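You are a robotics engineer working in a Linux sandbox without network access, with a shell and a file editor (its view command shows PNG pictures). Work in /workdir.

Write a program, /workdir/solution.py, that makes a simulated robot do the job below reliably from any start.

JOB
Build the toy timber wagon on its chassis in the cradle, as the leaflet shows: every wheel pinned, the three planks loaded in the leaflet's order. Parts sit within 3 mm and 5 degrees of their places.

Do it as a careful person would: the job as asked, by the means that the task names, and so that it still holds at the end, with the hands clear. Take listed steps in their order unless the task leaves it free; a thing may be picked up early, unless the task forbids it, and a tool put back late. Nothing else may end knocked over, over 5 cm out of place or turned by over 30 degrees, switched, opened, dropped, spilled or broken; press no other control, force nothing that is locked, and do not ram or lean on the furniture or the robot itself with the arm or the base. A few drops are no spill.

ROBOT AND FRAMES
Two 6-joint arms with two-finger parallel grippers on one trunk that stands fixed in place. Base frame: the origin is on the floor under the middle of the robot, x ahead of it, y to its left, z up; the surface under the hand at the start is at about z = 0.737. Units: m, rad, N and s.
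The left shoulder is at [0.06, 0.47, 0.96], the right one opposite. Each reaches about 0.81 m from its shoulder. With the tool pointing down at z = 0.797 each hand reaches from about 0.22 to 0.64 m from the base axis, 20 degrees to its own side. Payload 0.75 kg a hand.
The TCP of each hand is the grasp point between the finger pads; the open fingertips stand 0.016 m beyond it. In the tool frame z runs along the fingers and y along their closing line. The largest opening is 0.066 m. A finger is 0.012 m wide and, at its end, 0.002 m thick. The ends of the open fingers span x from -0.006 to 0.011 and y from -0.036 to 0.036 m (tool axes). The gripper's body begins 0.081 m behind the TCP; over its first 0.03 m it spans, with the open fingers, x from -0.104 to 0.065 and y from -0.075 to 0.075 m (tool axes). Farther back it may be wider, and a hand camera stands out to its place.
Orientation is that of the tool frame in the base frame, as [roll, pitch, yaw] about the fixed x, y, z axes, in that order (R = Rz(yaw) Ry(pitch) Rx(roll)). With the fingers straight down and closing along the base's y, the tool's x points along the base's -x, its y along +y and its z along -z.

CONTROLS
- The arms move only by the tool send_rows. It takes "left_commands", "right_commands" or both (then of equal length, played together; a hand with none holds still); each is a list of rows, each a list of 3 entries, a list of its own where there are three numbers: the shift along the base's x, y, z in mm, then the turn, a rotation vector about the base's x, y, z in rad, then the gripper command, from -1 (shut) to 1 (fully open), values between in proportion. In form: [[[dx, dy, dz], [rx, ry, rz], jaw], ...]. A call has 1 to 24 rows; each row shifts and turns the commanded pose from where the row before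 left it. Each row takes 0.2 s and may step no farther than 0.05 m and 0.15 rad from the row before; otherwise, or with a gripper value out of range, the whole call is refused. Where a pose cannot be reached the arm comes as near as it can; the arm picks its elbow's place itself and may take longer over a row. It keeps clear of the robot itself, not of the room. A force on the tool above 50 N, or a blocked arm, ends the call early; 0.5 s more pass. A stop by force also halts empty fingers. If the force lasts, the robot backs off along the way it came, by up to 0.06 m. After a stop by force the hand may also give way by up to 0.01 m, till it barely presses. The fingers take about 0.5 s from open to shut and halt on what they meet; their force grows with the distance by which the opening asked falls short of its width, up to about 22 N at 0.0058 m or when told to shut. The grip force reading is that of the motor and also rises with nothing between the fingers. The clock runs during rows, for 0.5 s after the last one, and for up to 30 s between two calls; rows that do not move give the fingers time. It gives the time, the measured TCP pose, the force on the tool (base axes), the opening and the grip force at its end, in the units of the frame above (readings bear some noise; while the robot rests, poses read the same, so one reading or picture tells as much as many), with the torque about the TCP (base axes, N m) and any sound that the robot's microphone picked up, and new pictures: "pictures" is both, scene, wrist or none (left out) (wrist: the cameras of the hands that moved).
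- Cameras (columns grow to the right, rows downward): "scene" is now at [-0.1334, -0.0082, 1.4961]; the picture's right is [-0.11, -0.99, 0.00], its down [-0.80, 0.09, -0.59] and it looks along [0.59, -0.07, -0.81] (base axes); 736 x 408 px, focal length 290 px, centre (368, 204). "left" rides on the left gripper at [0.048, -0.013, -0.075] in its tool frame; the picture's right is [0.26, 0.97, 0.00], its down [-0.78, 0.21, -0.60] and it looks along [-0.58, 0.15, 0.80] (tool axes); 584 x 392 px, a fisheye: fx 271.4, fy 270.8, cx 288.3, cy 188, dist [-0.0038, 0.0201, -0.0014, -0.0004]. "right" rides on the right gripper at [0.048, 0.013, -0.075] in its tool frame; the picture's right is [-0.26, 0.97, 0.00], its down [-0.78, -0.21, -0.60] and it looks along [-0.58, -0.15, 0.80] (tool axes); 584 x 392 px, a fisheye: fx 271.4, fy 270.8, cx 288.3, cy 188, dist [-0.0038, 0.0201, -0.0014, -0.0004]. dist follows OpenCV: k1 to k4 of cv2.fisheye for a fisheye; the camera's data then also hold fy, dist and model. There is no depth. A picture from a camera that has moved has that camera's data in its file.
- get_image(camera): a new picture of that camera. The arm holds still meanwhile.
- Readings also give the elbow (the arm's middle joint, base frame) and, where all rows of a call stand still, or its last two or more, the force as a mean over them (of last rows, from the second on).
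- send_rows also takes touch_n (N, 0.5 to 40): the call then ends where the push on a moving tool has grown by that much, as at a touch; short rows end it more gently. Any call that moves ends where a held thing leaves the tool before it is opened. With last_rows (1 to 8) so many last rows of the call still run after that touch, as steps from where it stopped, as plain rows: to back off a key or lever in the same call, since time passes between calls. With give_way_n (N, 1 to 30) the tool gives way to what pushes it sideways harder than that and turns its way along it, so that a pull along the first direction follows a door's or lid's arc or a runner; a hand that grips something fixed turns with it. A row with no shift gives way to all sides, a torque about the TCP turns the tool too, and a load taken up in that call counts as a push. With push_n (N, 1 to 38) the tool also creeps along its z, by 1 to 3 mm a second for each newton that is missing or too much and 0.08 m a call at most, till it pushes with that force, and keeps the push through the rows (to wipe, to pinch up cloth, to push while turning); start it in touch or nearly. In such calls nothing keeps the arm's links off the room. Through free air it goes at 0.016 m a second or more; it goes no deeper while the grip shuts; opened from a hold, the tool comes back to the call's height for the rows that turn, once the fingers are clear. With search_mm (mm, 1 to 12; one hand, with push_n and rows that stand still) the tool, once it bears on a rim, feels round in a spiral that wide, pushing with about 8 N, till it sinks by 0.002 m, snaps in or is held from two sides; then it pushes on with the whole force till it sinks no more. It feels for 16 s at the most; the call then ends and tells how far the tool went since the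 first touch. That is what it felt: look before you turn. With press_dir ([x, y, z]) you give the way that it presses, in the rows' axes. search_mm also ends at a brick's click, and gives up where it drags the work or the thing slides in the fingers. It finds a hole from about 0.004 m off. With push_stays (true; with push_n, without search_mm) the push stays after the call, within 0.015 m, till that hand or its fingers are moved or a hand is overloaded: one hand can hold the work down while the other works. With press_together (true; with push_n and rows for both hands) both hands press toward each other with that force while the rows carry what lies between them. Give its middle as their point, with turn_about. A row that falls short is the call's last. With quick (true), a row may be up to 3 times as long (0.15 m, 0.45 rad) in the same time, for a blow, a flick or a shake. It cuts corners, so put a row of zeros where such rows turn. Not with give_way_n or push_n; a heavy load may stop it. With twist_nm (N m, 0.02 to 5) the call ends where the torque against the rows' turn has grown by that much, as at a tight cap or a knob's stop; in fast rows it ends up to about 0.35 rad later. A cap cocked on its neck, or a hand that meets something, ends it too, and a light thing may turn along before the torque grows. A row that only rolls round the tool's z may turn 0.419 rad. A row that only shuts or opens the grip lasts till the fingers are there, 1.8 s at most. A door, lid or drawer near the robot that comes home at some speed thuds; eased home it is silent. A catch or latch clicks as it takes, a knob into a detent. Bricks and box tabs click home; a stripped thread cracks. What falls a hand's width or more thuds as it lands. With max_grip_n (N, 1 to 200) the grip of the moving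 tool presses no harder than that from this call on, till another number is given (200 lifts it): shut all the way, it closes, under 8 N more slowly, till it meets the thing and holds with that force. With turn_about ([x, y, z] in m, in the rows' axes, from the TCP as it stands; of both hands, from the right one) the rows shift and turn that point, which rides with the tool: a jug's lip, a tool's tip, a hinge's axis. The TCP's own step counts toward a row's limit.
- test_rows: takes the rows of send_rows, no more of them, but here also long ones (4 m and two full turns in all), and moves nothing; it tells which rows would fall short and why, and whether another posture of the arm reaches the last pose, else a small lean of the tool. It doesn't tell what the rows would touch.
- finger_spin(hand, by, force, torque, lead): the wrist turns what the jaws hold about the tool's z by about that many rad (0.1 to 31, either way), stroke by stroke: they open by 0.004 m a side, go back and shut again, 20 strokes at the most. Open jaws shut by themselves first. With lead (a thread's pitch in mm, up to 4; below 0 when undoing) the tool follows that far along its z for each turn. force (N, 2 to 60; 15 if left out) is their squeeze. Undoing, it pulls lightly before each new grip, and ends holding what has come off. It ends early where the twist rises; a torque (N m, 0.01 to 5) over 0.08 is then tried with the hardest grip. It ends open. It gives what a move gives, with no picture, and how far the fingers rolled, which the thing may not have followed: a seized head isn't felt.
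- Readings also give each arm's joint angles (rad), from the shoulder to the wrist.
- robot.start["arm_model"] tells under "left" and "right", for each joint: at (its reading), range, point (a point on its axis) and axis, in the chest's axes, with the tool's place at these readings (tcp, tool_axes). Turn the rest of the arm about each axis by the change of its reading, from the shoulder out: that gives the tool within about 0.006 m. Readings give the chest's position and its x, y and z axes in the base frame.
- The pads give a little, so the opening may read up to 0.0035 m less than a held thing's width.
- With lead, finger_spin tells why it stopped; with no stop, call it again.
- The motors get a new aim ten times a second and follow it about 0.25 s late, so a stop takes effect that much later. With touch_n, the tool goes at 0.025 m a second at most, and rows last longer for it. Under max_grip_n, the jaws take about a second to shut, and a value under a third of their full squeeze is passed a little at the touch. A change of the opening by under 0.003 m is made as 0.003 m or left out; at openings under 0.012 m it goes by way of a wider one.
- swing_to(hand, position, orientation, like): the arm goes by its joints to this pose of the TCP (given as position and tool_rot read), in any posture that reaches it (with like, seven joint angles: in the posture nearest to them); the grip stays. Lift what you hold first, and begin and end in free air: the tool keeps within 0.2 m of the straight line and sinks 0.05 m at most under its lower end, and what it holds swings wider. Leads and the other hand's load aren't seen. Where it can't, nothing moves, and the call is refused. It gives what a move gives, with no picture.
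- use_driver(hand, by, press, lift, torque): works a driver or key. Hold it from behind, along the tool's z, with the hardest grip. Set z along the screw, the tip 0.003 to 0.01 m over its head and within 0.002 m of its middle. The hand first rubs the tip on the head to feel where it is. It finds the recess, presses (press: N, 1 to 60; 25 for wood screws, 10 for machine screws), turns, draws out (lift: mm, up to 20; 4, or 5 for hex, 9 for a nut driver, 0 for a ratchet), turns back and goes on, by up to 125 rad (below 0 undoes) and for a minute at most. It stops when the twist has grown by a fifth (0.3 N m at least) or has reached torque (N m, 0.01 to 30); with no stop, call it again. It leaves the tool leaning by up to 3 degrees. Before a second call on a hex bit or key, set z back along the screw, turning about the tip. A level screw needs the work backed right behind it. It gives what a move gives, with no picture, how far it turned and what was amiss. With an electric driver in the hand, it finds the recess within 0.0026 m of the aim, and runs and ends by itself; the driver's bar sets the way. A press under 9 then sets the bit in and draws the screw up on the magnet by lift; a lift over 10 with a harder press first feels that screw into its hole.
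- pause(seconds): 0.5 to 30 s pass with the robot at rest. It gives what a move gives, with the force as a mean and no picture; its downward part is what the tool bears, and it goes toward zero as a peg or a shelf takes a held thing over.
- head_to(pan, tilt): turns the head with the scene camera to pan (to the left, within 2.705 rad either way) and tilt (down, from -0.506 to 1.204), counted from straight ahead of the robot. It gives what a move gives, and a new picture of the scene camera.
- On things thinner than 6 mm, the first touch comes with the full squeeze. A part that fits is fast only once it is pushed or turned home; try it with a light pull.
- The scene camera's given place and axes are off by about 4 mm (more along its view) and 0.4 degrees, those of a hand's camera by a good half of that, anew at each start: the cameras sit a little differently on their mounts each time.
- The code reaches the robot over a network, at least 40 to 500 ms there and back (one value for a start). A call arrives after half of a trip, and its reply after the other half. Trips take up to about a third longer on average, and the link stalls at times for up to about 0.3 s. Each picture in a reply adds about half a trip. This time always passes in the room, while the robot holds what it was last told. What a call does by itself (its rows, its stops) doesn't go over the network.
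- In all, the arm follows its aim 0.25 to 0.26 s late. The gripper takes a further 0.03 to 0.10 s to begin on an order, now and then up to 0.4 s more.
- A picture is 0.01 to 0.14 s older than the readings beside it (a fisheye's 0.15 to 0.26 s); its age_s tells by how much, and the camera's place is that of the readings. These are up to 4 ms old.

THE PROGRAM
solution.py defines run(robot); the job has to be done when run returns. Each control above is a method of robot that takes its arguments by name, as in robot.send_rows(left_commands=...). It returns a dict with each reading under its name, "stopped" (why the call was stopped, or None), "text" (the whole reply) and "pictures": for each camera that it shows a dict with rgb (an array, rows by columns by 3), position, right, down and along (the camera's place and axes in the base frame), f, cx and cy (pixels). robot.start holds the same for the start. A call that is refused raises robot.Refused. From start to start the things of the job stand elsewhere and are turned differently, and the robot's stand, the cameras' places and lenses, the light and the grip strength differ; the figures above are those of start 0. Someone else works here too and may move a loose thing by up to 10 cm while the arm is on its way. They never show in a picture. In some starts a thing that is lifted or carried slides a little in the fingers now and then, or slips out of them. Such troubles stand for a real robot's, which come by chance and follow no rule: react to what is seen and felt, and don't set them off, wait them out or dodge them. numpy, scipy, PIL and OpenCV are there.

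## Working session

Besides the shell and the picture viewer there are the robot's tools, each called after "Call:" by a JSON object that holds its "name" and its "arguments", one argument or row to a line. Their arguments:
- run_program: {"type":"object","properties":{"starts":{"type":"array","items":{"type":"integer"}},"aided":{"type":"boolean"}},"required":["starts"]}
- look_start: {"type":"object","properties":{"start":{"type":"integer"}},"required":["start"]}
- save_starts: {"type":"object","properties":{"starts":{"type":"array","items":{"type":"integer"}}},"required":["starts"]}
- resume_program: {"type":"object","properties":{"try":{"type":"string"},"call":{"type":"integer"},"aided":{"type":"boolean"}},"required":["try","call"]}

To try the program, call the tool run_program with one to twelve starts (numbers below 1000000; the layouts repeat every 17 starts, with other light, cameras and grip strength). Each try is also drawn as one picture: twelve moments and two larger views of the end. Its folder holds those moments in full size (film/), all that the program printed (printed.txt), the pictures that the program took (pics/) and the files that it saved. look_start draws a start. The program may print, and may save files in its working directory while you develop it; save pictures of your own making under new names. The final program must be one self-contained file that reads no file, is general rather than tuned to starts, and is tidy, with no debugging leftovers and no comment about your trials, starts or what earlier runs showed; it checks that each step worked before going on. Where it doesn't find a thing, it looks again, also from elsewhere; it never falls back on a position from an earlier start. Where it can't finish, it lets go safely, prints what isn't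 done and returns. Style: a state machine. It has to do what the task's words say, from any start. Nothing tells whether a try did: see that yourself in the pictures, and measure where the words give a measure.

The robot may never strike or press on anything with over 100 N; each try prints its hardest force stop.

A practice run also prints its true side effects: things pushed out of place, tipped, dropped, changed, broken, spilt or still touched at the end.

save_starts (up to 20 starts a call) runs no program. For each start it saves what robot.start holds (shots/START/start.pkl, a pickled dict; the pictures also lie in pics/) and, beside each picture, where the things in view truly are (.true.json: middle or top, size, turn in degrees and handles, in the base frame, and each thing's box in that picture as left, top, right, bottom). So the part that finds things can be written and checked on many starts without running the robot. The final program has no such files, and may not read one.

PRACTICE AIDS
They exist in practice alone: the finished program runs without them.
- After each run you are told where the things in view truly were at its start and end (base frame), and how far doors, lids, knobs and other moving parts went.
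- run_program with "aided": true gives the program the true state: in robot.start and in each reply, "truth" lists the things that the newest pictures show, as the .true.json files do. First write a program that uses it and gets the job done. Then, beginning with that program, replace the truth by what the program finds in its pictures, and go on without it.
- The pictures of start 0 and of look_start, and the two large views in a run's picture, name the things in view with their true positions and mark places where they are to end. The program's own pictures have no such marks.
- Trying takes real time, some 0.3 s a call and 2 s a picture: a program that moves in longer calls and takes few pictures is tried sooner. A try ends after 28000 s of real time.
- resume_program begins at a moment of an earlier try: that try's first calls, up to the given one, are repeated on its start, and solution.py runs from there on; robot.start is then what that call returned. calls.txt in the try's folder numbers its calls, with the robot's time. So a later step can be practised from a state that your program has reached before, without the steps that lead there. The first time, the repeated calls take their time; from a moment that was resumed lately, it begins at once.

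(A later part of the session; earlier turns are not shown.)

```bash
cd /workdir && cat src/50_arm.py src/60_survey.py
```

```text
# ---------------------------------------------------------------- moving an arm

@functools.cache
def hand_skin(side, gap):
    """Points all over the left (1) or right (-1) hand, in the tool frame."""
    return np.vstack([solid.skin((15, 25, 4)) for solid in finger_solids(gap)]
                     + [solid.skin((15, 15, 15)) for solid in palm_solids(gap) + housing_solids(-side)])


class Arm:
    """One arm: where its hand is in the work frame, what it holds, and how it is moved.

    The joints are soft: to move, each has to be led by its sag and by its friction.
    """
    GIVE = 1e-3 / np.array([80, 240, 220, 70, 115, 25])
    WEIGHTS = (3.7, 5.2, 3.1)
    FRICTION, LOAD_FRICTION = np.array([4.9, 2.8, 5.4, 1.9, 1.2, 2.9]) * 1e-3, np.array([0, 0.52, 0.16, 0, 0.2, 0])

    def __init__(self, robot, side, site):
        self.robot, self.side, self.site, self.sign = robot, side, site, 1 if side == "left" else -1
        self.chain = Chain(robot.start["arm_model"][side], robot.start["chest position"])
        self.offsets, self.fix, self.trim = np.zeros(6), np.zeros(6), np.zeros(3)
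        self.jaw, self.held, self.in_hand, self.other = WIDEST, None, None, None
        self.parked = np.array([0.15 * self.sign, -0.25, 1.85, 0, 1.45, 0])
        self.note(robot.start)
        self.command, self.anchored = self.chain.forward(self.q), False
        self.mount = inv(self.command) @ View(robot.start["pictures"][side]).told

    def note(self, reply):
        self.reply, self.q = reply, self.chain.read(reply, self.side)
        self.gap = reply[self.side + "_finger_gap"] * 1000
        force = reply.get(self.side + "_mean force") or reply[self.side + "_ft_force"]
        self.force = np.array(force) @ self.site.frame[:3, :3]

    @property
    def tool(self):
        return self.tool_at(self.q)

    @property
    def load(self):
        """The pose of the part in the hand."""
        return self.tool @ self.in_hand

    def tool_at(self, q):
        T = inv(self.site.frame) @ self.chain.forward(q + self.offsets)
        T[..., :3, 3], T[..., :3, :3] = T[..., :3, 3] + self.fix[:3], rot(self.fix[3:]) @ T[..., :3, :3]
        return T

    def seen_at(self, tool):
        """Takes note of where the tool was seen to be. More than the arm can be off means that the board has slid."""
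        def error():
            self.fix = np.zeros(6)
            return np.r_[(tool - self.tool)[:3, 3], rotvec(tool[:3, :3] @ self.tool[:3, :3].T)]

        limit = np.array([2, 2, np.inf, np.inf, np.inf, 0.7 * DEG])
        slide = error() - np.clip(error(), -limit, limit)
        self.site.frame = self.site.frame @ inv(pose(slide[:3]) @ about(self.tool[:3, 3], rot(slide[3:])))
        self.fix = error()

    def joints_for(self, tool):
        """The joint readings at which the tool has these poses, and the reach left to spare."""
        T = tool.copy()
        T[..., :3, 3], T[..., :3, :3] = T[..., :3, 3] - self.fix[:3], rot(-self.fix[3:]) @ T[..., :3, :3]
        q, spare = self.chain.inverse(self.site.frame @ T)
        q = q - self.offsets
        return q, np.minimum(spare, self.chain.spare(q))

    def strain(self, tool):
        """How awkward these tool poses are for the arm; endless where it cannot work in them."""
        q, spare = self.joints_for(tool)
        wrist = self.chain.links(q)[2] - self.chain.shoulder
        room = np.minimum(q - self.chain.low, self.chain.high - q)
        return (2 * ramp(spare, 75, 10) + ramp(q[..., 4], 0.65, 0.28) + ramp(q[..., 4], 1.5, 1.95)
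                + ramp(room[..., [3, 5]].min(-1), 0.7, 0.25) + ramp(room[..., 1], 0.15, 0.03)
                + ramp(norm(wrist[..., :2]), 230, 150) + 0.02 * (q[..., 3] ** 2 + q[..., 5] ** 2))

    def burden(self, q):
        """The sag of each joint under the arm's weight, and the lead that overcomes its friction."""
        sag = self.GIVE * sum(weight * self.chain.jacobian(q, link)[2] for link, weight in enumerate(self.WEIGHTS))
        return sag, self.FRICTION + self.LOAD_FRICTION * abs(sag)

    def rows(self, path, pushes):
        """Rows that lead the joints along a path, pressing with a force (N, in the work frame) at each point."""
        sag, friction = self.burden(self.q)
        slack = np.clip((self.chain.inverse(pose(-self.trim) @ self.command)[0] - self.q - sag) / friction, -1, 1)
        commands = []
        for last, q, push in zip([self.q, *path], path, pushes):
            (sag, friction), slack = self.burden(q), np.clip(slack + (q - last) / 0.0015, -1, 1)
            torque = self.chain.jacobian(q)[:3].T @ self.site.frame[:3, :3] @ push
            commands.append(q + sag + slack * friction + self.GIVE * torque)
        rows = []
        for goal in pose(self.trim) @ self.chain.forward(np.array(commands)):
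            twist = rotvec(goal[:3, :3] @ self.command[:3, :3].T)
            count = int(max(norm((goal - self.command)[:3, 3]) / 49, norm(twist) / 0.147)) + 1
            for left in range(count, 0, -1):
                shift, step = np.round((goal - self.command)[:3, 3] / left, 1), np.round(twist / count, 4)
                self.command = pose(self.command[:3, 3] + shift, rot(step) @ self.command[:3, :3])
                rows.append([shift.tolist(), step.tolist(), self.jaw / WIDEST * 2 - 1])
        return rows

    def still(self, count):
        return [[[0, 0, 0], [0, 0, 0], self.jaw / WIDEST * 2 - 1]] * count

    def follow(self, path, free=True, push=ORIGIN):
        """Moves along a joint path and then presses. What a free move misses by is partly made up for in the next."""
        shares = np.linspace(0, 1, int(norm(push) / 3 + 1.9))[1:]
        pushes = np.outer(np.r_[np.zeros(len(path)), shares], push)
        play({self: self.rows([*path] + [path[-1]] * len(shares), pushes) + self.still(1)})
        if free and self.anchored:
            miss = (self.chain.forward(path[-1]) - self.chain.forward(self.q))[:3, 3]
            self.trim = np.clip(0.9 * self.trim + 0.35 * miss, -5, 5)

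    def straight(self, goals, pace):
        """A joint path that takes the tool straight from goal to goal, by some mm a row."""
        poses, here = [], self.tool
        for goal in goals:
            n = int(max(norm(goal[:3, 3] - here[:3, 3]), 150 * norm(rotvec(inv(here) @ goal))) / pace) + 1
            poses += [blend(here, goal, (i + 1) / n) for i in range(n)]
            here = goal
        path, spare = self.joints_for(np.array(poses))
        if spare.min() < 1 or abs(np.diff(np.vstack([self.q, path]), axis=0)).max() > 0.6:
            raise Setback(f"the {self.side} arm cannot go straight there")
        return path

    def move(self, *goals, pace=8, free=True, push=ORIGIN):
        self.follow(self.straight(goals, pace), free, push)

    def reach(self, goal, tolerance, free=True):
        """Moves to a pose, and again while it misses by more than the tolerance along the tool's axes."""
        for _ in range(3):
            self.move(goal, pace=5, free=free)
            if (abs((inv(self.tool) @ goal)[:3, 3]) < tolerance).all():
                break

    def raised(self, q, lift):
        """Joints that put the TCP higher by the arm alone, so that it never runs out of reach."""
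        for _ in range(int(lift / 10) + 1):
            J = self.chain.jacobian(q)[:3, :3]
            q = q + np.r_[np.linalg.solve(J.T @ J + 100 * np.eye(3), J[2] * lift / (int(lift / 10) + 1)), ORIGIN]
        return q

    def travel(self, goal, alone=True):
        """Goes to a tool pose by the joints, over everything that is in the way. The other arm makes room first."""
        if alone:
            self.other.rest()
        self.fix = np.zeros(6)
        target, points = self.joints_for(goal)[0], hand_skin(self.sign, round(max(self.gap, self.jaw)))
        if self.held:
            points = np.vstack([points, apply(self.in_hand, self.held.kind.hull)])
        relief = Relief(self.site.scene(), 4, (16,))
        steps = norm((target - self.q) * (17, 15, 11, 8, 9, 8)) * (1.3 if self.held else 1)
        way = self.q + np.outer(ease(int(steps) + 3), target - self.q)
        for lift in range(0, 240, 15):
            path = np.array([self.raised(q, lift) for q in way])
            if relief.above(apply(self.tool_at(path), points)).min() > 10:
                break
        heights = np.linspace(0, lift, lift // 25 + 2)[:-1] if lift else []
        self.follow([self.raised(self.q, h) for h in heights[1:]] + list(path)
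                    + [self.raised(target, h) for h in heights[::-1]])
        if not self.anchored:
            self.swing(self.command)

    def grip(self, opening):
        self.jaw = float(np.clip(opening, 0, WIDEST))
        play({self: self.still(4)})

    def rest(self):
        """Takes the arm out of the way."""
        if abs(self.q - self.parked).max() > 0.15:
            self.travel(self.tool_at(self.parked), alone=False)

    def swing(self, goal):
        """Goes to a pose in the base frame. This makes the commanded pose known, which the rows only add to."""
        like = np.insert(self.chain.inverse(goal)[0] * self.chain.signs, 2, 0)
        with contextlib.suppress(self.robot.Refused):
            self.note(self.robot.swing_to(hand=self.side, position=(goal[:3, 3] / 1000).tolist(), like=like.tolist(),
                                          orientation=Rotation.from_matrix(goal[:3, :3]).as_euler("xyz").tolist()))
            self.command, self.anchored = goal, True

    def picture(self):
        view = View(self.robot.get_image(camera=self.side)["pictures"][self.side])
        view.pose = self.tool @ self.mount
        view.riders = [Body("hand", finger_solids(self.gap, grow=0.3) + palm_solids(self.gap), inv(self.mount))]
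        if self.held:
            view.riders.append(self.held.moved(inv(self.mount) @ self.in_hand))
        return view


def ease(count):
    return (1 - np.cos(np.linspace(0, np.pi, count))) / 2


def play(rows, **options):
    """Sends rows to one arm or to both."""
    count = max(map(len, rows.values()))
    rows = {arm: own + arm.still(count - len(own)) for arm, own in rows.items()}
    for part in np.array_split(np.arange(count), -(-count // 24)):
        commands = {arm.side + "_commands": [own[i] for i in part] for arm, own in rows.items()}
        reply = next(iter(rows)).robot.send_rows(**commands, **options)
        for arm in rows:
            arm.note(reply)
            if reply["stopped"]:
                arm.command = arm.chain.forward(arm.q + arm.burden(arm.q)[0])
                arm.anchored = arm.other.anchored = False
        if reply["stopped"]:
            raise Setback(reply["stopped"])


# ---------------------------------------------------------------- finding the jig and calibrating the arms

BOARD_LEVEL, USUAL_SCALE = 749, 0.965


def rough_site(view):
    """The jig as the scene camera shows it, or None. The blue chassis gives the first guess."""
    base_pose, tint = view.told, view.soft(1.5)
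    view.pose = base_pose
    ground = view.on_level(np.moveaxis(np.indices(tint.shape[:2])[::-1], 0, -1), BOARD_LEVEL + 55)
    near = (abs(ground[..., 0] - 520) < 330) & (abs(ground[..., 1]) < 450)
    blue = tint[..., 2] - tint[..., 1]
    count, _, stats, centres = cv2.connectedComponentsWithStats(np.uint8(near & (blue > 0.5 * (blue * near).max())))
    best = None
    for blob in 1 + np.argsort(-stats[1:, cv2.CC_STAT_AREA])[:2]:
        view.pose = base_pose
        middle = view.on_level(centres[blob], BOARD_LEVEL + 55)
        for yaw in range(-24, 25, 8):
            site = Site(pose(middle) @ turn(Z, yaw) @ pose((-18, 0, -55)), USUAL_SCALE)
            view.pose = inv(site.frame) @ base_pose
            for spread in ((12, 8, 15, 0.2, 0.2, 5), (6, 3, 10, 0.2, 0.2, 1)):
                fit = Fit([view], site.known(), site.room(), pose(), spread, 3).search().refine((3, 2))
                view.pose = inv(fit.motion) @ view.pose
            if fit.found > 0.45 and (best is None or fit.score > best[0]):
                best = fit.score, base_pose @ inv(view.pose)
        if best:
            eye, frame = base_pose[:3, 3], best[1]
            stretch = (BOARD_LEVEL - eye[2]) / (frame[2, 3] - eye[2])
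            return Site(level(eye + (frame[:3, 3] - eye) * stretch, heading(frame)), USUAL_SCALE * stretch)
    return None


def heading(T):
    return np.arctan2(T[1, 0], T[0, 0])


def level(point, yaw):
    return pose(point, rot(yaw * Z))


def locate(site, view, pivot, spreads, *but):
    """Corrects the pose of a view by the known things in it."""
    for shift, tilt in spreads:
        fit = Fit([view], site.known(*but), site.room() + [b for b in but if b.pose is not None], pivot,
                  [shift] * 3 + [tilt] * 3).search().refine()
        view.pose = inv(fit.motion) @ view.pose
    return fit


def viewpoint(arm, target, distance, tilt=0, lean=0, roll=0):
    """The cost and the pose of a hand whose camera has the target between the open fingertips."""
    way, scene = target - apply(inv(arm.site.frame), arm.chain.shoulder), arm.site.scene()
    eye, ahead = arm.mount[:3, 3], unit(FINGERTIP - arm.mount[:3, 3])
    changes = np.array(list(itertools.product(range(-40, 80, 5), (1, 0.5, 0), (0, 45, 100))))
    poses = np.array([level(target, np.arctan2(way[1], way[0])) @ turn(Y, 180 - tilt - more) @ turn(X, lean * share)
                      @ turn(Z, roll * share) @ pose(-eye - ahead * (distance + back)) for more, share, back in changes])
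    room = Relief(scene, 4, (16,)).above(apply(poses, hand_skin(arm.sign, WIDEST))).min((1, 2))
    cost = arm.strain(poses) + (changes[:, 0] / 40) ** 2 + 1 - changes[:, 1] + changes[:, 2] / 50 + ramp(room, 35, 10)
    return cost.min(), poses[cost.argmin()]


def measure_mount(arm, views):
    """Where the camera sits on the hand, from the outline of the fingers."""
    wide = (-3000, 3000)
    backdrop = palm_solids(arm.gap) + box("board", wide, wide, (200, 210)) + box("board", (-300, -290), wide, wide)
    fingers, copies = Body("fingers", finger_solids(arm.gap, "finger"), pose()), [copy.copy(view) for view in views]
    for view in copies:
        view.pose, view.riders = arm.mount, []
    fit = Fit(copies, [fingers], [Body("backdrop", backdrop, pose())], arm.mount, (2, 2, 2, 0.25, 0.25, 0.25), 2)
    return inv(fit.motion) @ arm.mount if fit.search().refine((4, 2, 2)).found > 0.3 else arm.mount


def calibrate(site, arms, sightings, rough):
    """The jig's pose and scale and the joints' offsets that best explain where the hand cameras were seen."""
    def misses(x):
        out = [(x - guess) / spread]
        for arm, q, camera in sightings:
            seen = level(x[:3], x[3]) @ pose(camera[:3, 3] * x[4], camera[:3, :3]) @ inv(arm.mount)
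            told = arm.chain.forward(q + x[5:].reshape(2, 6)[arms.index(arm)])
            out.append(to_twist(inv(told) @ seen) / np.repeat([1.3, 0.3 * DEG], 3))
        return np.concatenate(out)

    guess = np.r_[rough[:3, 3], heading(rough), USUAL_SCALE, np.zeros(12)]
    spread = np.r_[20, 20, 20, 2 * DEG, 0.04, np.tile((0.7, 1, 1.5, 2.5, 2.5, 2.5), 2) * DEG]
    result = least_squares(misses, guess, x_scale=spread, loss="soft_l1", f_scale=2)
    site.set_up(level(result.x[:3], result.x[3]), result.x[4])
    for arm, offsets in zip(arms, result.x[5:].reshape(2, 6)):
        arm.offsets = offsets


def survey(site, arms):
    """Tours the jig with both hand cameras, calibrates on the way, and gives the views."""
    stops = (((-20, 130), 380, -10, 0, 0), ((-120, 50), 290, 5, 20, 30), ((70, 170), 290, 0, -20, -35),
             ((50, 360), 300, -20, 10, 20), ((-110, 330), 300, -25, -15, -25), ((-60, 220), 240, 15, 25, -10))
    sightings, views, rough = [], [], site.frame
    for arm in arms:
        for (x, y), distance, tilt, lean, roll in stops:
            cost, goal = viewpoint(arm, x * X + y * arm.sign * Y, distance, tilt, lean * arm.sign, roll * arm.sign)
            if cost == np.inf:
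                continue
            arm.travel(goal)
            view = arm.picture()
            guess = view.pose
            for first in ((7, 3), (12, 5), (20, 7)):
                view.pose = guess
                fit = locate(site, view, arm.tool, (first, (4, 1.5)))
                if fit.found > 0.5 and fit.count > 60:
                    sightings.append((arm, arm.q, pose(view.pose[:3, 3] / site.scale, view.pose[:3, :3])))
                    views.append(view)
                    calibrate(site, arms, sightings, rough)
                    break
        own = [view for view, sighting in zip(views, sightings) if sighting[0] is arm]
        if len(own) < 3:
            raise Setback(f"the {arm.side} hand's camera did not find the jig")
        arm.mount = measure_mount(arm, own)
    calibrate(site, arms, sightings, rough)
    for view, (_, _, camera) in zip(views, sightings):
        view.pose = pose(camera[:3, 3] * site.scale, camera[:3, :3])
    return views
```

```bash
cd /workdir && cat src/65_find.py src/67_look.py src/70_plan.py
```

```text
# ---------------------------------------------------------------- finding loose parts

class Stain:
    """Where a view shows the paint of a kind of part in front of the known things.

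    The bench tints what lies on it, so there every change of colour counts.
    """

    def __init__(self, view, bodies, kind):
        rows, columns = view.tint.shape[:2]
        pixels = np.moveaxis(np.mgrid[0:rows:2, 0:columns:2][::-1], 0, -1) + 0.5
        depth, paint, _, _ = cast(view.pose[:3, 3], view.rays(pixels.reshape(-1, 2)), bodies + view.hand)
        paint[~view.shows(pixels).ravel()] = PAINT["robot"]
        self.depth, paint = (a.reshape(pixels.shape[:2]).repeat(2, 0).repeat(2, 1)
                             for a in (np.float32(np.minimum(depth, 1e4)), np.uint8(paint)))
        self.view, tint = view, view.soft(0.7)
        seen = {p: np.median(tint[paint == p], 0) for p in np.flatnonzero(np.bincount(paint.ravel()) > 150)}
        lit = TINTS + seen.get(PAINT["board"], TINTS[PAINT["board"]]) - TINTS[PAINT["board"]]
        behind = np.array([seen.get(p, own) for p, own in enumerate(lit)])
        contrast = self.weighed(lit[PAINT[kind.paint]] - behind)
        telling = (norm(contrast) > 0.15) & np.isin(list(PAINT), ("board", "fixture", "blue"))
        telling[PAINT["bench"]], on_bench = True, norm((tint - behind[PAINT["bench"]]) * TINT_WEIGHT) / 0.55
        around = [near(paint, np.ones((5, 5))) for near in (cv2.erode, cv2.dilate)] + [paint]
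        self.telling = np.float32(telling[around].all(0))
        shares = [np.where(p == PAINT["bench"], on_bench, self.share(self.weighed(tint - behind[p]), contrast[p], p))
                  for p in around]
        width = int(3.5 * np.median(kind.half) * view.focal[0] / np.percentile(self.depth[paint > PAINT["finger"]], 5))
        narrow = cv2.morphologyEx(np.float32(shares).min(0) * self.telling, cv2.MORPH_TOPHAT, np.ones((width, width)))
        self.like = np.clip(3 * narrow - 0.6, 0, 1)

    @staticmethod
    def weighed(change):
        """A change of tint, with less weight on darkening, which a shadow may cause."""
        return np.concatenate([change[..., :1] * np.where(change[..., :1] > 0, 0.7, 0.25), change[..., 1:]], -1)

    @staticmethod
    def share(change, contrast, backdrop):
        """How much of the contrast shows in a change of tint. Mere brightness only tells on the even board."""
        toward, hue = (np.maximum((change[..., i:] * unit(contrast[..., i:])).sum(-1), 0) for i in (0, 1))
        glare = np.maximum(change[..., 0] - 0.1, 0) * (backdrop == PAINT["board"]) + (contrast[..., 0] < 0)
        share = np.minimum(toward / np.clip(norm(contrast), 0.2, 0.5), (hue + glare) / 0.14)
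        return share * np.clip(5 * toward / (norm(change) + 1e-6) - 1.7, 0, 1)

    def blobs(self, kind):
        """The middles of the stains that are large enough, a little in front of their backdrop."""
        mask = cv2.morphologyEx(np.uint8(self.like > 0.5), cv2.MORPH_OPEN, np.ones((3, 3)))
        scale = self.depth / self.view.focal[0] * (self.depth < 480)
        thick = cv2.distanceTransform(mask, cv2.DIST_L2, 3) * scale
        count, labels = cv2.connectedComponents(mask)
        areas = np.bincount(labels.ravel(), scale.ravel() ** 2)
        for label in 1 + np.flatnonzero(areas[1:] > 0.3 * np.prod(np.sort(kind.half)[1:])):
            row, column = np.unravel_index((thick * (labels == label)).argmax(), mask.shape)
            if thick[row, column] > 0.4 * kind.half.min():
                ray = self.view.rays(np.array([column, row]))
                yield self.view.pose[:3, 3] + ray * (self.depth[row, column] - 1.5 * kind.half.min())

    def covers(self, points):
        """For each point, whether it shows in a stain (1), beside the stains (-1) or not at all (0)."""
        pixels = self.view.pixels(points)
        shown = self.view.shows(pixels) & (sample(self.depth, pixels) > norm(points - self.view.pose[:3, 3]) - 3)
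        return (2 * sample(self.like, pixels) - 1) * sample(self.telling, pixels) * shown


def settle(site, views, kind, place, spread, *but):
    """Fits a part to the views, starting from a pose, with a spread in the work frame's axes."""
    fit = Fit(views, [Part(kind, place)], site.scene(*but), pose(place[:3, 3]), spread, 2.5).search(250).refine((3, 2))
    return fit.motion @ place, fit


class Finder:
    """Looks for parts of one kind that are not accounted for."""

    def __init__(self, site, kind, views):
        self.site, self.kind = site, kind
        self.stains = [Stain(view, site.scene(), kind) for view in views]
        self.ground, self.props = Relief([site.jig] + site.room(), 1, (0,)), Relief(site.scene(), 2, (2,))
        self.core = kind.hull[np.linspace(0, len(kind.hull) - 1, 48).astype(int)] * (1 - 1 / kind.half)

    def vote(self, spot):
        """How well the views agree that something of the kind's thickness is near a spot, and where."""
        half = self.kind.half.min()
        centres = spot + RNG.normal(0, 0.6 * half, (30, 3))
        covers = np.array([stain.covers(centres[:, None] + 0.5 * half * np.vstack([X, Y, Z, -X, -Y, -Z]))
                           / norm(spot - stain.view.pose[:3, 3]) ** 2 for stain in self.stains])
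        votes = covers.sum((0, 2)) / (abs(covers).sum((0, 2)) + 3 / 250 ** 2)
        return votes.max(), centres[votes.argmax()]

    def spots(self):
        votes, spots = [self.vote(spot) for stain in self.stains for spot in stain.blobs(self.kind)], []
        for vote, spot in sorted(votes, key=first, reverse=True):
            if vote > 0.2 and all(norm(spot - other) > 0.5 * self.kind.half.max() for other in spots):
                spots.append(spot)
        return spots[:10]

    def guesses(self, stains, spot):
        """Poses near a spot that keep within the stains, lying in each of the usual ways or leaning freely."""
        seeds = [(turn(Z, yaw) @ rest)[:3, :3] for rest in self.kind.rests for yaw in (0, 90, 180, 270)]
        free = np.repeat(np.arange(len(seeds) + 12) >= len(seeds), 64)
        poses = np.repeat([pose(R=R) for R in [*seeds, *Rotation.create_group("T").as_matrix()]], 64, 0)
        poses[:, :3, 3] = spot - np.einsum("nij,nj->ni", poses[:, :3, :3], RNG.choice(self.core, len(poses)) * 0.7)
        for step in 0.73 ** np.arange(9):
            jolt = RNG.normal(0, step, (len(poses), 6)) * (np.arange(len(poses)) % 64 > 0)[:, None]
            jolt[:, 3:5] *= free[:, None]
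            poses[:, :3, :3] = Rotation.from_rotvec(0.45 * jolt[:, 3:]).as_matrix() @ poses[:, :3, :3]
            poses[:, :3, 3] += jolt[:, :3] * (2 + self.kind.half.max() / 10)
            gap = self.ground.above(apply(poses, self.core)).min((1, 2)) - 1
            poses[:, 2, 3] -= np.where(free, np.minimum(gap, 0), gap)
            cover = self.cover(stains, poses)
            best = np.argsort((0.01 * free * np.maximum(gap, 0) - cover).reshape(-1, 64))[:, :4]
            best = np.tile(best + np.arange(0, len(poses), 64)[:, None], 16).ravel()
            poses, cover = poses[best], cover[best]
        lodgings = sorted(self.lodgings(spot), key=lambda place: -self.cover(stains, place[None])[0])[:1]
        poses, free = np.array([*poses[::64], *lodgings]), np.r_[free[::64], [True] * len(lodgings)]
        return sorted(zip(self.cover(stains, poses) - 0.08 * free, poses, free), key=first, reverse=True)

    def lodgings(self, spot):
        """Poses near a spot in the jig's stands or on the way into a seat."""
        places = self.kind.berths + [self.site.home(seat) @ pose(height * Z) for seat in self.site.empty(self.kind)
                                     for height in np.arange(0, seat.depth, 5)]
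        return [place for place in places if norm(place[:3, 3] - spot) < self.kind.half.max() + 15]

    def cover(self, stains, poses):
        covers = np.array([stain.covers(apply(poses, self.core)) for stain in stains])
        return covers.mean(2).sum(0) / (abs(covers).mean(2).sum(0).max() + 0.1)

    def hover(self, place):
        """How far a part would have to fall or topple to rest on something."""
        points = apply(place, self.core)
        around = (points - points.mean(0)) * (1, 1, 0)
        return self.props.above(points[around @ unit(around[points[:, 2].argmin()]) < 5]).min()

    def identify(self, spot):
        """How surely a part lies at a spot, from 0 to 1, and its pose."""
        near = spot + RNG.normal(0, 0.2 * self.kind.half.max(), (40, 3)) * (1, 1, 0)
        stains = sorted(self.stains, key=lambda s: -abs(s.covers(near)).mean() / norm(spot - s.view.pose[:3, 3]))[:3]
        best, tried = (0.0, pose(spot)), []
        for cover, place, free in self.guesses(stains, spot):
            if cover > 0.25 and len(tried) < 6 and all(self.kind.apart(place, other) > 4 for other in tried):
                tried.append(place)
                spread = (2, 2, 2, 8, 8, 8) if free else (2.5, 2.5, 0.5, 0.1, 0.1, 8)
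                place, fit = settle(self.site, [stain.view for stain in stains], self.kind, place, spread)
                sure = fit.found * fit.count / (fit.count + 8) * min(1, 0.7 + 0.5 * self.cover(stains, place[None])[0])
                best = max(best, (sure - np.clip(0.025 * self.hover(place), 0.05 * free, 0.3), place), key=first)
        return best

    def candidates(self):
        return sorted(map(self.identify, self.spots()), key=first, reverse=True)


# ---------------------------------------------------------------- looking with the hands

def look(arm, *but):
    """Takes a picture with the hand's camera and learns from it where the hand is."""
    view = arm.picture()
    guess = view.pose
    for spreads in (((2.5, 0.7),), ((6, 2), (2.5, 0.7)), ((15, 2), (4, 1))):
        if locate(arm.site, view, arm.tool, spreads, *but).found > 0.55:
            break
        view.pose = guess
    arm.seen_at(view.pose @ inv(arm.mount))
    return view


def look_at(arms, target, distance, lean=0):
    """A view of a point from the hand that gets there best, as a list that is empty if neither does."""
    cost, goal, arm = min([(*viewpoint(arm, target, distance, lean=lean), arm) for arm in arms], key=first)
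    if cost == np.inf:
        return []
    arm.jaw = WIDEST
    arm.travel(goal)
    return [look(arm)]


def track_wagon(site, views):
    """Measures how far the wagon has slid along its cradle."""
    wagon, spread = site.wagon(), (4, 0.01, 0.01, 0.01, 0.01, 0.01)
    own, rest = (Fit(views, group, site.scene(*group), pose(), spread).search(100).refine((3, 2))
                 for group in (wagon, site.known(*wagon)))
    if min(own.count, rest.count) > 50 and min(own.found, rest.found) > 0.55:
        for body in wagon:
            body.pose = pose((own.twist - rest.twist)[0] * X) @ body.pose


def confirm(site, views, part, shift, twist):
    """Corrects the pose of a part by some views. Tells whether it showed in them."""
    tilt = 1 if min(abs(abs(part.pose[2, 2]) - (0, 1))) < 0.004 else 5
    spread = (shift, shift, 0.3 + 0.3 * tilt, tilt, tilt, twist)
    place, fit = settle(site, views, part.kind, part.pose, spread, part)
    if fit.found > 0.5:
        part.pose = place
    return fit.found > 0.5


def check_stands(site, views):
    """Tells the planks apart by their colour, and sees how the parts sit in the jig's stands."""
    def tint(part):
        points = apply(part.pose, part.kind.hull * (0.8, 0.5, 1))
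        seen = [sample(view.tint, view.pixels(points))[view.shows(view.pixels(points))
                & (cast(view.pose[:3, 3], unit(points - view.pose[:3, 3]), view.hand)[3] < 0)] for view in views]
        return np.median(np.vstack(seen), 0)

    planks = [part for part in site.parts if "plank" in part.name]
    seen, paints = np.array([tint(part) for part in planks]), TINTS[[PAINT[part.kind.paint] for part in planks]]
    order = max(itertools.permutations(range(len(planks))), key=lambda order: (seen[list(order)] * paints).sum())
    for part, berth in zip(planks, order):
        part.pose = part.kind.berths[berth]
    for part in site.loose():
        if not confirm(site, views, part, 2, 1.5):
            part.lose(part.pose)


def recheck(site, arms, parts):
    """Looks at loose parts again. One that is not where it was counts as lost."""
    while parts:
        target, *parts = parts
        views = look_at(arms, target.pose[:3, 3], 200)
        parts = [part for part in parts
                 if norm((part.pose - target.pose)[:3, 3]) > 150 or not confirm(site, views, part, 2, 4)]
        if views and not confirm(site, views, target, 5, 12):
            target.lose(target.pose)


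class Search:
    """Looks for the lost parts. What seems to be one is looked at closely from two sides."""

    def __init__(self, site, arms):
        self.site, self.arms, self.examined = site, arms, []

    def examine(self, part, spot):
        self.examined.append((part.kind, spot))
        views = sum((look_at(self.arms, spot, 130 + part.kind.half.max(), lean) for lean in (-14, 14)), [])
        sure, place = Finder(self.site, part.kind, views).identify(spot) if views else (0, None)
        if sure > 0.65 and all(norm((place - other.pose)[:3, 3]) > 7 for other in self.site.known()):
            part.pose = place

    def scan(self, views):
        for kind in dict.fromkeys(part.kind for part in self.site.lost()) if views else ():
            for sure, place in Finder(self.site, kind, views).candidates():
                new = all(norm(place[:3, 3] - spot) > 10 for other, spot in self.examined if other is kind)
                if self.site.lost(kind) and new and sure > 0.45:
                    self.examine(self.site.lost(kind)[0], place[:3, 3])

    def tour(self, part):
        """Goes over the whole workplace, outward from where the part was last seen and each time from another side."""
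        stops = [x * X + y * Y for x in (-130, 60) for y in range(-455, 456, 130)]
        lean, part.searches = (0, 20, -20)[part.searches % 3], part.searches + 1
        for stop in [part.last_seen * (1, 1, 0)] + sorted(stops, key=lambda stop: norm(stop - part.last_seen)):
            if part.pose is None:
                self.scan(look_at(self.arms, stop, 260, lean))


# ---------------------------------------------------------------- choosing how to hold a part

class Hold:
    """An arm's grip on a part at some place, with the opening that the fingers have room for there."""

    def __init__(self, cost=np.inf, arm=None, grip=None, place=None, opening=None):
        self.cost, self.arm, self.grip, self.place, self.opening = cost, arm, grip, place, opening


def cheapest(holds):
    return min(holds, key=lambda hold: hold.cost, default=Hold())


def crowding(relief, arm, tools, opening):
    """The cost of how near the open hand comes to other things. The fingertips may touch the ground."""
    points = hand_skin(arm.sign, round(opening))
    behind = FINGERTIP[2] - points[:, 2]
    room = relief.clearance(apply(tools, points) + np.outer(np.maximum(3.5 - behind / 8, 0), Z))
    return 3 * ramp((room / (1.5 + 0.045 * behind)).min(1), 2.2, 0.3)


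def blindness(arm, tools, gap, marks):
    """The cost of how little the hand's camera sees of some marks, past the fingers."""
    eye, points = arm.mount[:3, 3], (marks - tools[:, None, :3, 3]) @ tools[:, :3, :3]
    rays = unit(points - eye)
    hidden = cast(eye, rays.reshape(-1, 3), [Body("hand", finger_solids(gap) + palm_solids(gap), pose())])[3] >= 0
    shown = (abs(rays @ arm.mount[:3, :3] - Z) < (0.8, 0.6, 0.45)).all(-1) & ~hidden.reshape(rays.shape[:2])
    return 2.5 * np.exp(-12 * (shown * 120 / np.maximum(norm(points - eye), 80)).mean(1))


def best_hold(arm, kind, grip, place, relief, marks):
    """The best of the part's turns for holding it at a place with a grip, with some marks in view."""
    places, best = place @ kind.turns, Hold()
    places = places[(places @ grip.pose)[:, 2, 2] < -0.2]
    tools = places @ grip.pose
    cost = arm.strain(tools) + 4 * tools[:, 2, 1] ** 2 + 0.6 * tools[:, 2, 0] ** 2 + grip.risk
    places, cost = places[cost < np.inf], cost[cost < np.inf]
    if not len(cost):
        return best
    if len(marks):
        cost += blindness(arm, places @ grip.pose, grip.width, marks)
    for play, extra in ((13, 0), (9, 0.3), (5, 0.9)):
        total = cost + extra + crowding(relief, arm, places @ grip.pose, grip.width + play)
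        best = cheapest([best, Hold(total.min(), arm, grip, places[total.argmin()], grip.width + play)])
        if best.cost < cost.min() + extra + 0.3:
            break
    return best


def lanes(site):
    """The room that the wheels which are still to be fitted need on their way onto the axles."""
    return [Body(seat.name, box("room", (-r - 4, r + 4), (-r, r), (-14, seat.depth + 27)), site.home(seat))
            for seat in site.empty() if "wheel" in seat.name for r in seat.kind.half[:1]]


def free_spots(site, part):
    """The roomiest points on the board, one in each of some regions that both arms can reach."""
    relief = Relief(site.scene(part) + lanes(site), 4, (0,))
    room = cv2.distanceTransform(np.uint8(abs(relief.layers[..., 0]) < 1), cv2.DIST_L2, 5) * relief.cell
    spots = []
    for (x0, x1), (y0, y1) in itertools.product(((-150, -60), (-60, 90)), ((-170, -30), (-30, 170))):
        grid = np.mgrid[x0:x1:4, y0:y1:4, 0:1].reshape(3, -1).T
        free = room[tuple(relief.cells(grid).T)]
        spots.append((free.max(), grid[free.argmax()]))
    return [(free, spot) for free, spot in sorted(spots, key=first, reverse=True)[:3] if free > 18]


class Planner:
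    """Weighs the ways of getting one part to a seat, straight or by way of the board."""

    def __init__(self, site, arms, part, seats):
        self.site, self.arms, self.part, self.kind = site, arms, part, part.kind
        self.relief = Relief(site.scene(part))
        self.marks = np.vstack([apply(body.pose, points) for body in site.wagon() for solid in body.solids
                                if solid.paint != "hole" for points, _ in solid.outline(1e3 * Z, 25)])[::3]
        self.fitting = {(arm, grip): grip.cost + cheapest(self.at_seat(arm, grip, seat) for seat in seats).cost
                        for arm in arms for grip in self.kind.grips if grip.cost < np.inf}

    def hold(self, arm, grip, place, marks=()):
        hold = best_hold(arm, self.kind, grip, place, self.relief, marks)
        hold.cost += 0.7 * self.part.failed_grips.count((arm, grip))
        return hold

    def at_seat(self, arm, grip, seat):
        return self.hold(arm, grip, self.site.home(seat), self.marks)

    def to_fit(self, place):
        """The best hold on the part at a place from which it can go straight into its seat."""
        holds = [self.hold(arm, grip, place) for (arm, grip), cost in self.fitting.items() if cost < np.inf]
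        for hold in holds:
            hold.cost += self.fitting.get((hold.arm, hold.grip), 0)
        return cheapest(holds)

    def stages(self):
        """Places at which the part may be put down, each with the cost of going on from there."""
        kind, others, stages = self.kind, self.site.known(self.part), []
        berths = [(0, berth) for berth in kind.berths if all(norm((b.pose - berth)[:3, 3]) > 35 for b in others)]
        for places in [berths] + [self.on_board(rest, 3 * number) for number, rest in enumerate(kind.stands)]:
            stages += sorted([(cost + min(self.to_fit(place).cost, 12), place) for cost, place in places], key=first)[:12]
        return sorted(stages, key=first)

    def on_board(self, rest, cost):
        """Places for the part on the free spots of the board, with the cost of how tight they are."""
        for free, spot in free_spots(self.site, self.part):
            for yaw in range(0, 45 if self.kind.round and abs(rest[2, 2]) > 0.9 else 360, 45):
                place = pose(spot) @ turn(Z, yaw) @ rest
                hull = apply(place, self.kind.hull)
                if self.relief.above(hull)[:, -3].min() > -1:
                    yield cost + 2 * ramp(free - norm(hull[:, :2] - spot[:2]).max(), 20, -12), place

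    def to_put_down(self, arm, grip):
        best = Hold()
        for onward, place in self.stages:
            if onward < best.cost:
                hold = self.hold(arm, grip, place)
                hold.cost += onward
                best = cheapest([best, hold])
        return best

    def to_shift(self):
        """The best hold on the part for putting it down at a better place."""
        holds = [self.hold(arm, grip, self.part.pose) for arm in self.arms for grip in self.kind.grips]
        best = Hold()
        for hold in sorted(holds, key=lambda hold: hold.cost):
            if self.stages and hold.cost + self.stages[0][0] < best.cost:
                hold.cost += self.to_put_down(hold.arm, hold.grip.closed).cost
                best = cheapest([best, hold])
        return best
```

```bash
cd /workdir && cat src/75_handle.py src/80_board.py
```

```text
# ---------------------------------------------------------------- handling a part

SURELY_HOME, HOME = 1.9, 2.6


def sight(arm, part, shift, twist):
    """Looks at a part that lies near the hand and corrects its pose."""
    if not confirm(arm.site, [look(arm, part)], part, shift, twist):
        part.lose(part.pose)
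        raise Setback(f"the {part.name} is not where it was")


def watch(arm, creep=0.01):
    """Looks where the hand is, and whether the part has slid in it."""
    if arm.gap < 1:
        raise Setback(f"the {arm.held.name} has slipped out")
    view, held = look(arm), arm.held.moved(None)
    bare, held.pose = copy.copy(view), arm.load
    bare.riders = view.riders[:1]

    def fit(slip, turned=0):
        spread = (slip, min(slip, 0.4), slip, min(slip, 1), 3 * slip, min(slip, 1))
        trial = Fit([bare], [held], arm.site.scene(), arm.tool @ pose(FINGERTIP - 6 * Z), spread, 2.5)
        trial.twist[4] = turned * DEG
        return (trial.search(250) if slip > 1 else trial).refine((3, 2))

    best = fit(creep)
    for slide in ((2, 0), (7, 0), (7, 30), (7, -30), (7, 60), (7, -60), (14, 0)):
        slid = fit(*slide)
        if slid.found > best.found + 0.12:
            best = slid
        if best.found > 0.7:
            break
    if best.found < 0.45:
        raise Setback(f"the {held.name} does not show in the fingers")
    arm.in_hand = inv(arm.tool) @ best.motion @ held.pose
    return view


def go_by_wagon(arm, view):
    """Takes the hand's place from the wagon alone."""
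    track_wagon(arm.site, [view])
    wagon = arm.site.wagon()
    fit = Fit([view], wagon, arm.site.scene(*wagon), arm.tool, (2, 1.5, 1.5, 0.3, 0.3, 0.3), 3).search(200)
    if fit.refine((3, 2)).found > 0.5 and fit.count > 35:
        view.pose = inv(fit.motion) @ view.pose
        arm.seen_at(view.pose @ inv(arm.mount))
    return view


def backed(tool, height):
    """The tool drawn upward in the plane of its pads."""
    return pose(unit(Z - tool[2, 1] * tool[:3, 1]) * height) @ tool


def take_hold(part, hold):
    arm, grip, part.pose = hold.arm, hold.grip, hold.place
    sunk = apply(part.pose, part.kind.hull)[:, 2].max() - apply(part.pose @ grip.pose, FINGERTIP)[2] + 3
    arm.jaw, play = hold.opening, (hold.opening - grip.width) / 2
    arm.travel(pose(18 * Z) @ backed(part.pose @ grip.pose, sunk))
    sight(arm, part, 6, 12)
    arm.reach(backed(part.pose @ grip.pose, sunk), (5, 0.5 * play, 5))
    sight(arm, part, 2, 4)
    arm.reach(part.pose @ grip.pose, (3, 0.7 * play, 2), free=False)
    seen = (inv(arm.tool) @ part.pose @ grip.pose)[:3, 3] * (1, 0, 1)
    arm.grip(0)
    if not max(grip.closed.width - 5, 1) < arm.gap < grip.width + 3:
        raise Setback(f"the fingers did not close on the {part.name}")
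    arm.held, arm.in_hand, part.pose = part, pose(seen) @ inv(grip.closed.pose), None


def let_go(arm, opening):
    """Opens the fingers and draws them off what they held."""
    if arm.held:
        arm.held.pose, arm.held = arm.load, None
    arm.grip(opening)
    arm.move(backed(arm.tool, 32), pace=4, free=False)


def put_down(hold):
    arm, part = hold.arm, hold.arm.held
    arm.travel(pose(30 * Z) @ hold.place @ inv(arm.in_hand))
    for height in (13, -0.5):
        watch(arm)
        arm.move(pose(height * Z) @ hold.place @ inv(arm.in_hand), pace=4, free=height > 0)
    let_go(arm, hold.opening)
    part.pose = hold.place
    sight(arm, part, 5, 12)


def check_seat(site, views, seat, part):
    """Sees how a part sits in its seat. Gives how far it is from home, which is endless if it does not show there."""
    guess = site.home(seat) @ pose(max(site.offset(seat, part.pose)[1], 0) * Z)
    pivot = guess @ pose(min(seat.depth / 2 - seat.kind.half[2], 0) * Z)
    spread = (0.2, 0.2, 3, 2, 2, 0.1) if seat.kind.round else (3, 1, 2, 0.5, 0.5, 1)
    fit = Fit(views, [part.moved(guess)], site.scene(part), pivot, spread, 2.5).search(250).refine((3, 2))
    if fit.found < 0.5 or fit.count < 12:
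        return np.inf
    part.pose = fit.motion @ guess
    return max(site.offset(seat, part.pose))


def view_seats(site, arms, seats):
    """Looks at filled seats, from more sides while in doubt. Those whose part is not home count as empty again."""
    views, misses = {seat: [] for seat in seats}, dict.fromkeys(seats, np.inf)
    for lean, arm in itertools.product((0, 20, -20), arms):
        doubtful = [seat for seat in seats if misses[seat] > SURELY_HOME and seat.place[1, 3] * arm.sign > -40]
        if doubtful:
            middle = np.mean([seat.part.pose[:3, 3] for seat in doubtful], 0)
            for view in look_at([arm], middle + 30 * arm.sign * Y, 210, lean):
                go_by_wagon(arm, view)
                for seat in doubtful:
                    views[seat].append(view)
                    misses[seat] = check_seat(site, views[seat], seat, seat.part)
    for seat, miss in misses.items():
        if miss == np.inf:
            seat.part.lose(seat.part.pose)
        elif miss > HOME:
            seat.part.unseat()


class Fitting:
    """Guides the part in a hand into its seat."""

    def __init__(self, seat, hold):
        self.seat, self.arm, self.site, self.opening = seat, hold.arm, hold.arm.site, hold.opening
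        self.turned = inv(self.site.home(seat)) @ seat.kind.aligned(self.site.home(seat), hold.place)

    def tool(self, height, aside=ORIGIN):
        return self.site.home(self.seat) @ pose(height * Z + aside) @ self.turned @ inv(self.arm.in_hand)

    def measure(self):
        go_by_wagon(self.arm, watch(self.arm))
        return self.site.offset(self.seat, self.arm.load)

    def wriggle(self, start, end, circle, force=0):
        """Moves the part along its seat's axis, circling a little, so that it finds its way and does not jam."""
        steps = np.linspace(0, 1, int(abs(start - end) / 2.5) + (10 if circle else 3))[1:]
        goals = [self.tool(start + (end - start) * t, circle * np.sin(np.pi * t) ** 0.5 * (rot(1.1 * i * Z) @ X))
                 for i, t in enumerate(steps)]
        self.arm.move(*goals, free=False, push=-force * self.site.home(self.seat)[:3, 2])

    def approach(self):
        self.arm.travel(pose(22 * Z) @ self.tool(self.seat.depth + 6))
        self.measure()

    def enter(self, circle):
        """Lines the part up and lets its nose feel for the hole. Tells whether it went in."""
        depth, lead = self.seat.depth, self.seat.chamfer + 4
        self.arm.reach(self.tool(depth + 3), (1.8, 1.3, 1.8))
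        self.wriggle(depth + 1, depth - lead, circle)
        aside, height = self.measure()
        if aside < 1.5 and not self.site.entered(self.seat, self.arm.load):
            self.wriggle(height - 2, height - 7, 1)
            self.measure()
        return self.site.entered(self.seat, self.arm.load)

    def drive_home(self):
        """Pushes ever harder, but sideways less than would slide the board. Gives the way that is left to go."""
        height = self.site.offset(self.seat, self.arm.load)[1]
        for force, circle in ((1, 0), (3, 0.7), (6, 1), (10, 1.3)):
            self.wriggle(height, 0, circle, min(force, 4 + 6 * self.site.home(self.seat)[2, 2]))
            height = self.measure()[1]
            if height < 1.1:
                break
        return height

    def centre(self):
        """Lifts the part a little and lays it down again until it lies in the middle."""
        for _ in range(3):
            if self.site.offset(self.seat, self.arm.load)[0] < 1.4:
                break
            self.arm.reach(self.tool(3.5), (1, 1.3, 1.8), free=False)
            self.wriggle(3, 0, 0)
            self.measure()

    def withdraw(self):
        height = self.site.offset(self.seat, self.arm.load)[1]
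        if height < self.seat.depth + 3:
            way = self.site.home(self.seat)[:3, 2] * (self.seat.depth + 5 - height)
            self.arm.move(pose(way) @ self.arm.tool, pace=3, free=False)


# ---------------------------------------------------------------- sliding the jig board
# The arms cannot work on the far end of the chassis unless the board lies close in front of the robot.

def working_place(site):
    """The nearest place for the board at which both arms reach all of it and the bench still carries it."""
    x, y = site.frame[:2, 3]
    farthest = max(apply(site.frame, berth[:3, 3])[0] for part in site.parts for berth in part.kind.berths)
    nearer = max(x - np.clip(x - 110, 435, 470), farthest - 605, 0)
    shift = np.array([-nearer, np.clip(y, 15, 35) - y, 0]) @ site.frame[:3, :3]
    return site.frame @ pose(np.clip(shift, (-150, -160, 0), (0, 160, 0)))


def way_to(site, goal):
    """How far the board's ends are from where they would be at some place."""
    ends = np.outer(BOARD_Y, Y)
    return norm(apply(goal, ends) - apply(site.frame, ends)).max()


def best_handle(arm, motion):
    """The best hold on one of the fixtures on the arm's side of the board, for a motion of the board."""
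    site, holds = arm.site, []
    handles = [(x, 205 * arm.sign, 3, 30) for x in (-126, -100, -74, -30)]
    handles += [(x, PIN_RACK, 11, 26) for x in RACK_X if arm.sign < 0]
    relief = Relief(site.scene())
    for (*tip, width), slant, play in itertools.product(handles, range(-15, 46, 15), (14, 9)):
        grip = Grip(np.array(tip) * site.scale, slanted(slant), Y, width * site.scale, 0)
        cost = (arm.strain(np.array([grip.pose, motion @ grip.pose])).sum() + (slant / 60) ** 2 + 3 / play
                + crowding(relief, arm, grip.pose[None], grip.width + play)[0] + abs(abs(tip[1]) - 205) / 200)
        holds.append(Hold(cost, arm, grip, pose(), grip.width + play))
    return cheapest(holds)


def take_handle(hold):
    arm, tool = hold.arm, hold.grip.pose
    arm.jaw = hold.opening
    arm.travel(backed(tool, 70), alone=False)
    for height in (22, 0):
        look(arm)
        arm.reach(backed(tool, height), (4, 2.5, 2.5), free=height > 0)
    arm.grip(0)
    if not -5 < arm.gap - hold.grip.width < 3:
        raise Setback(f"the {arm.side} hand got no hold of the jig")


def pull(site, arms, motion):
    """Moves both hands with the board, easing it upward so that it cannot jam. Its new place follows from theirs."""
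    before = np.array([arm.tool[:3, 3] for arm in arms])
    shares = np.r_[0, ease(int(norm(apply(motion, before) - before).max() / 3) + 4), 1, 1, 1]
    effort = np.r_[0.5, np.ones(len(shares) - 3), 0.5, 0]
    try:
        play({arm: arm.rows(arm.straight([blend(pose(), motion, share) @ arm.tool for share in shares], 50),
                            np.outer(effort, 4 * unit(apply(motion, start) - start) + 2 * Z))
              for arm, start in zip(arms, before)})
    finally:
        after = np.array([arm.tool[:3, 3] for arm in arms])
        yaw = np.cross(unit(before[1] - before[0]), unit(after[1] - after[0]))[2]
        site.frame = site.frame @ pose((after - before).mean(0) * (1, 1, 0)) @ about(before.mean(0), rot(yaw * Z))


def slide_board(site, arms, goal):
    """Takes the board by its fixtures with both hands and slides it over the bench to a place."""
    holds = [best_handle(arm, inv(site.frame) @ goal) for arm in arms]
    if max(hold.cost for hold in holds) == np.inf:
        raise Setback("no hold on the jig is within reach")
    for arm in arms:
        arm.rest()
    for hold in holds:
        take_handle(hold)
    for _ in range(3):
        if way_to(site, goal) > 7:
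            pull(site, arms, inv(site.frame) @ goal)
    for hold in holds:
        let_go(hold.arm, hold.opening)
        look(hold.arm)
```

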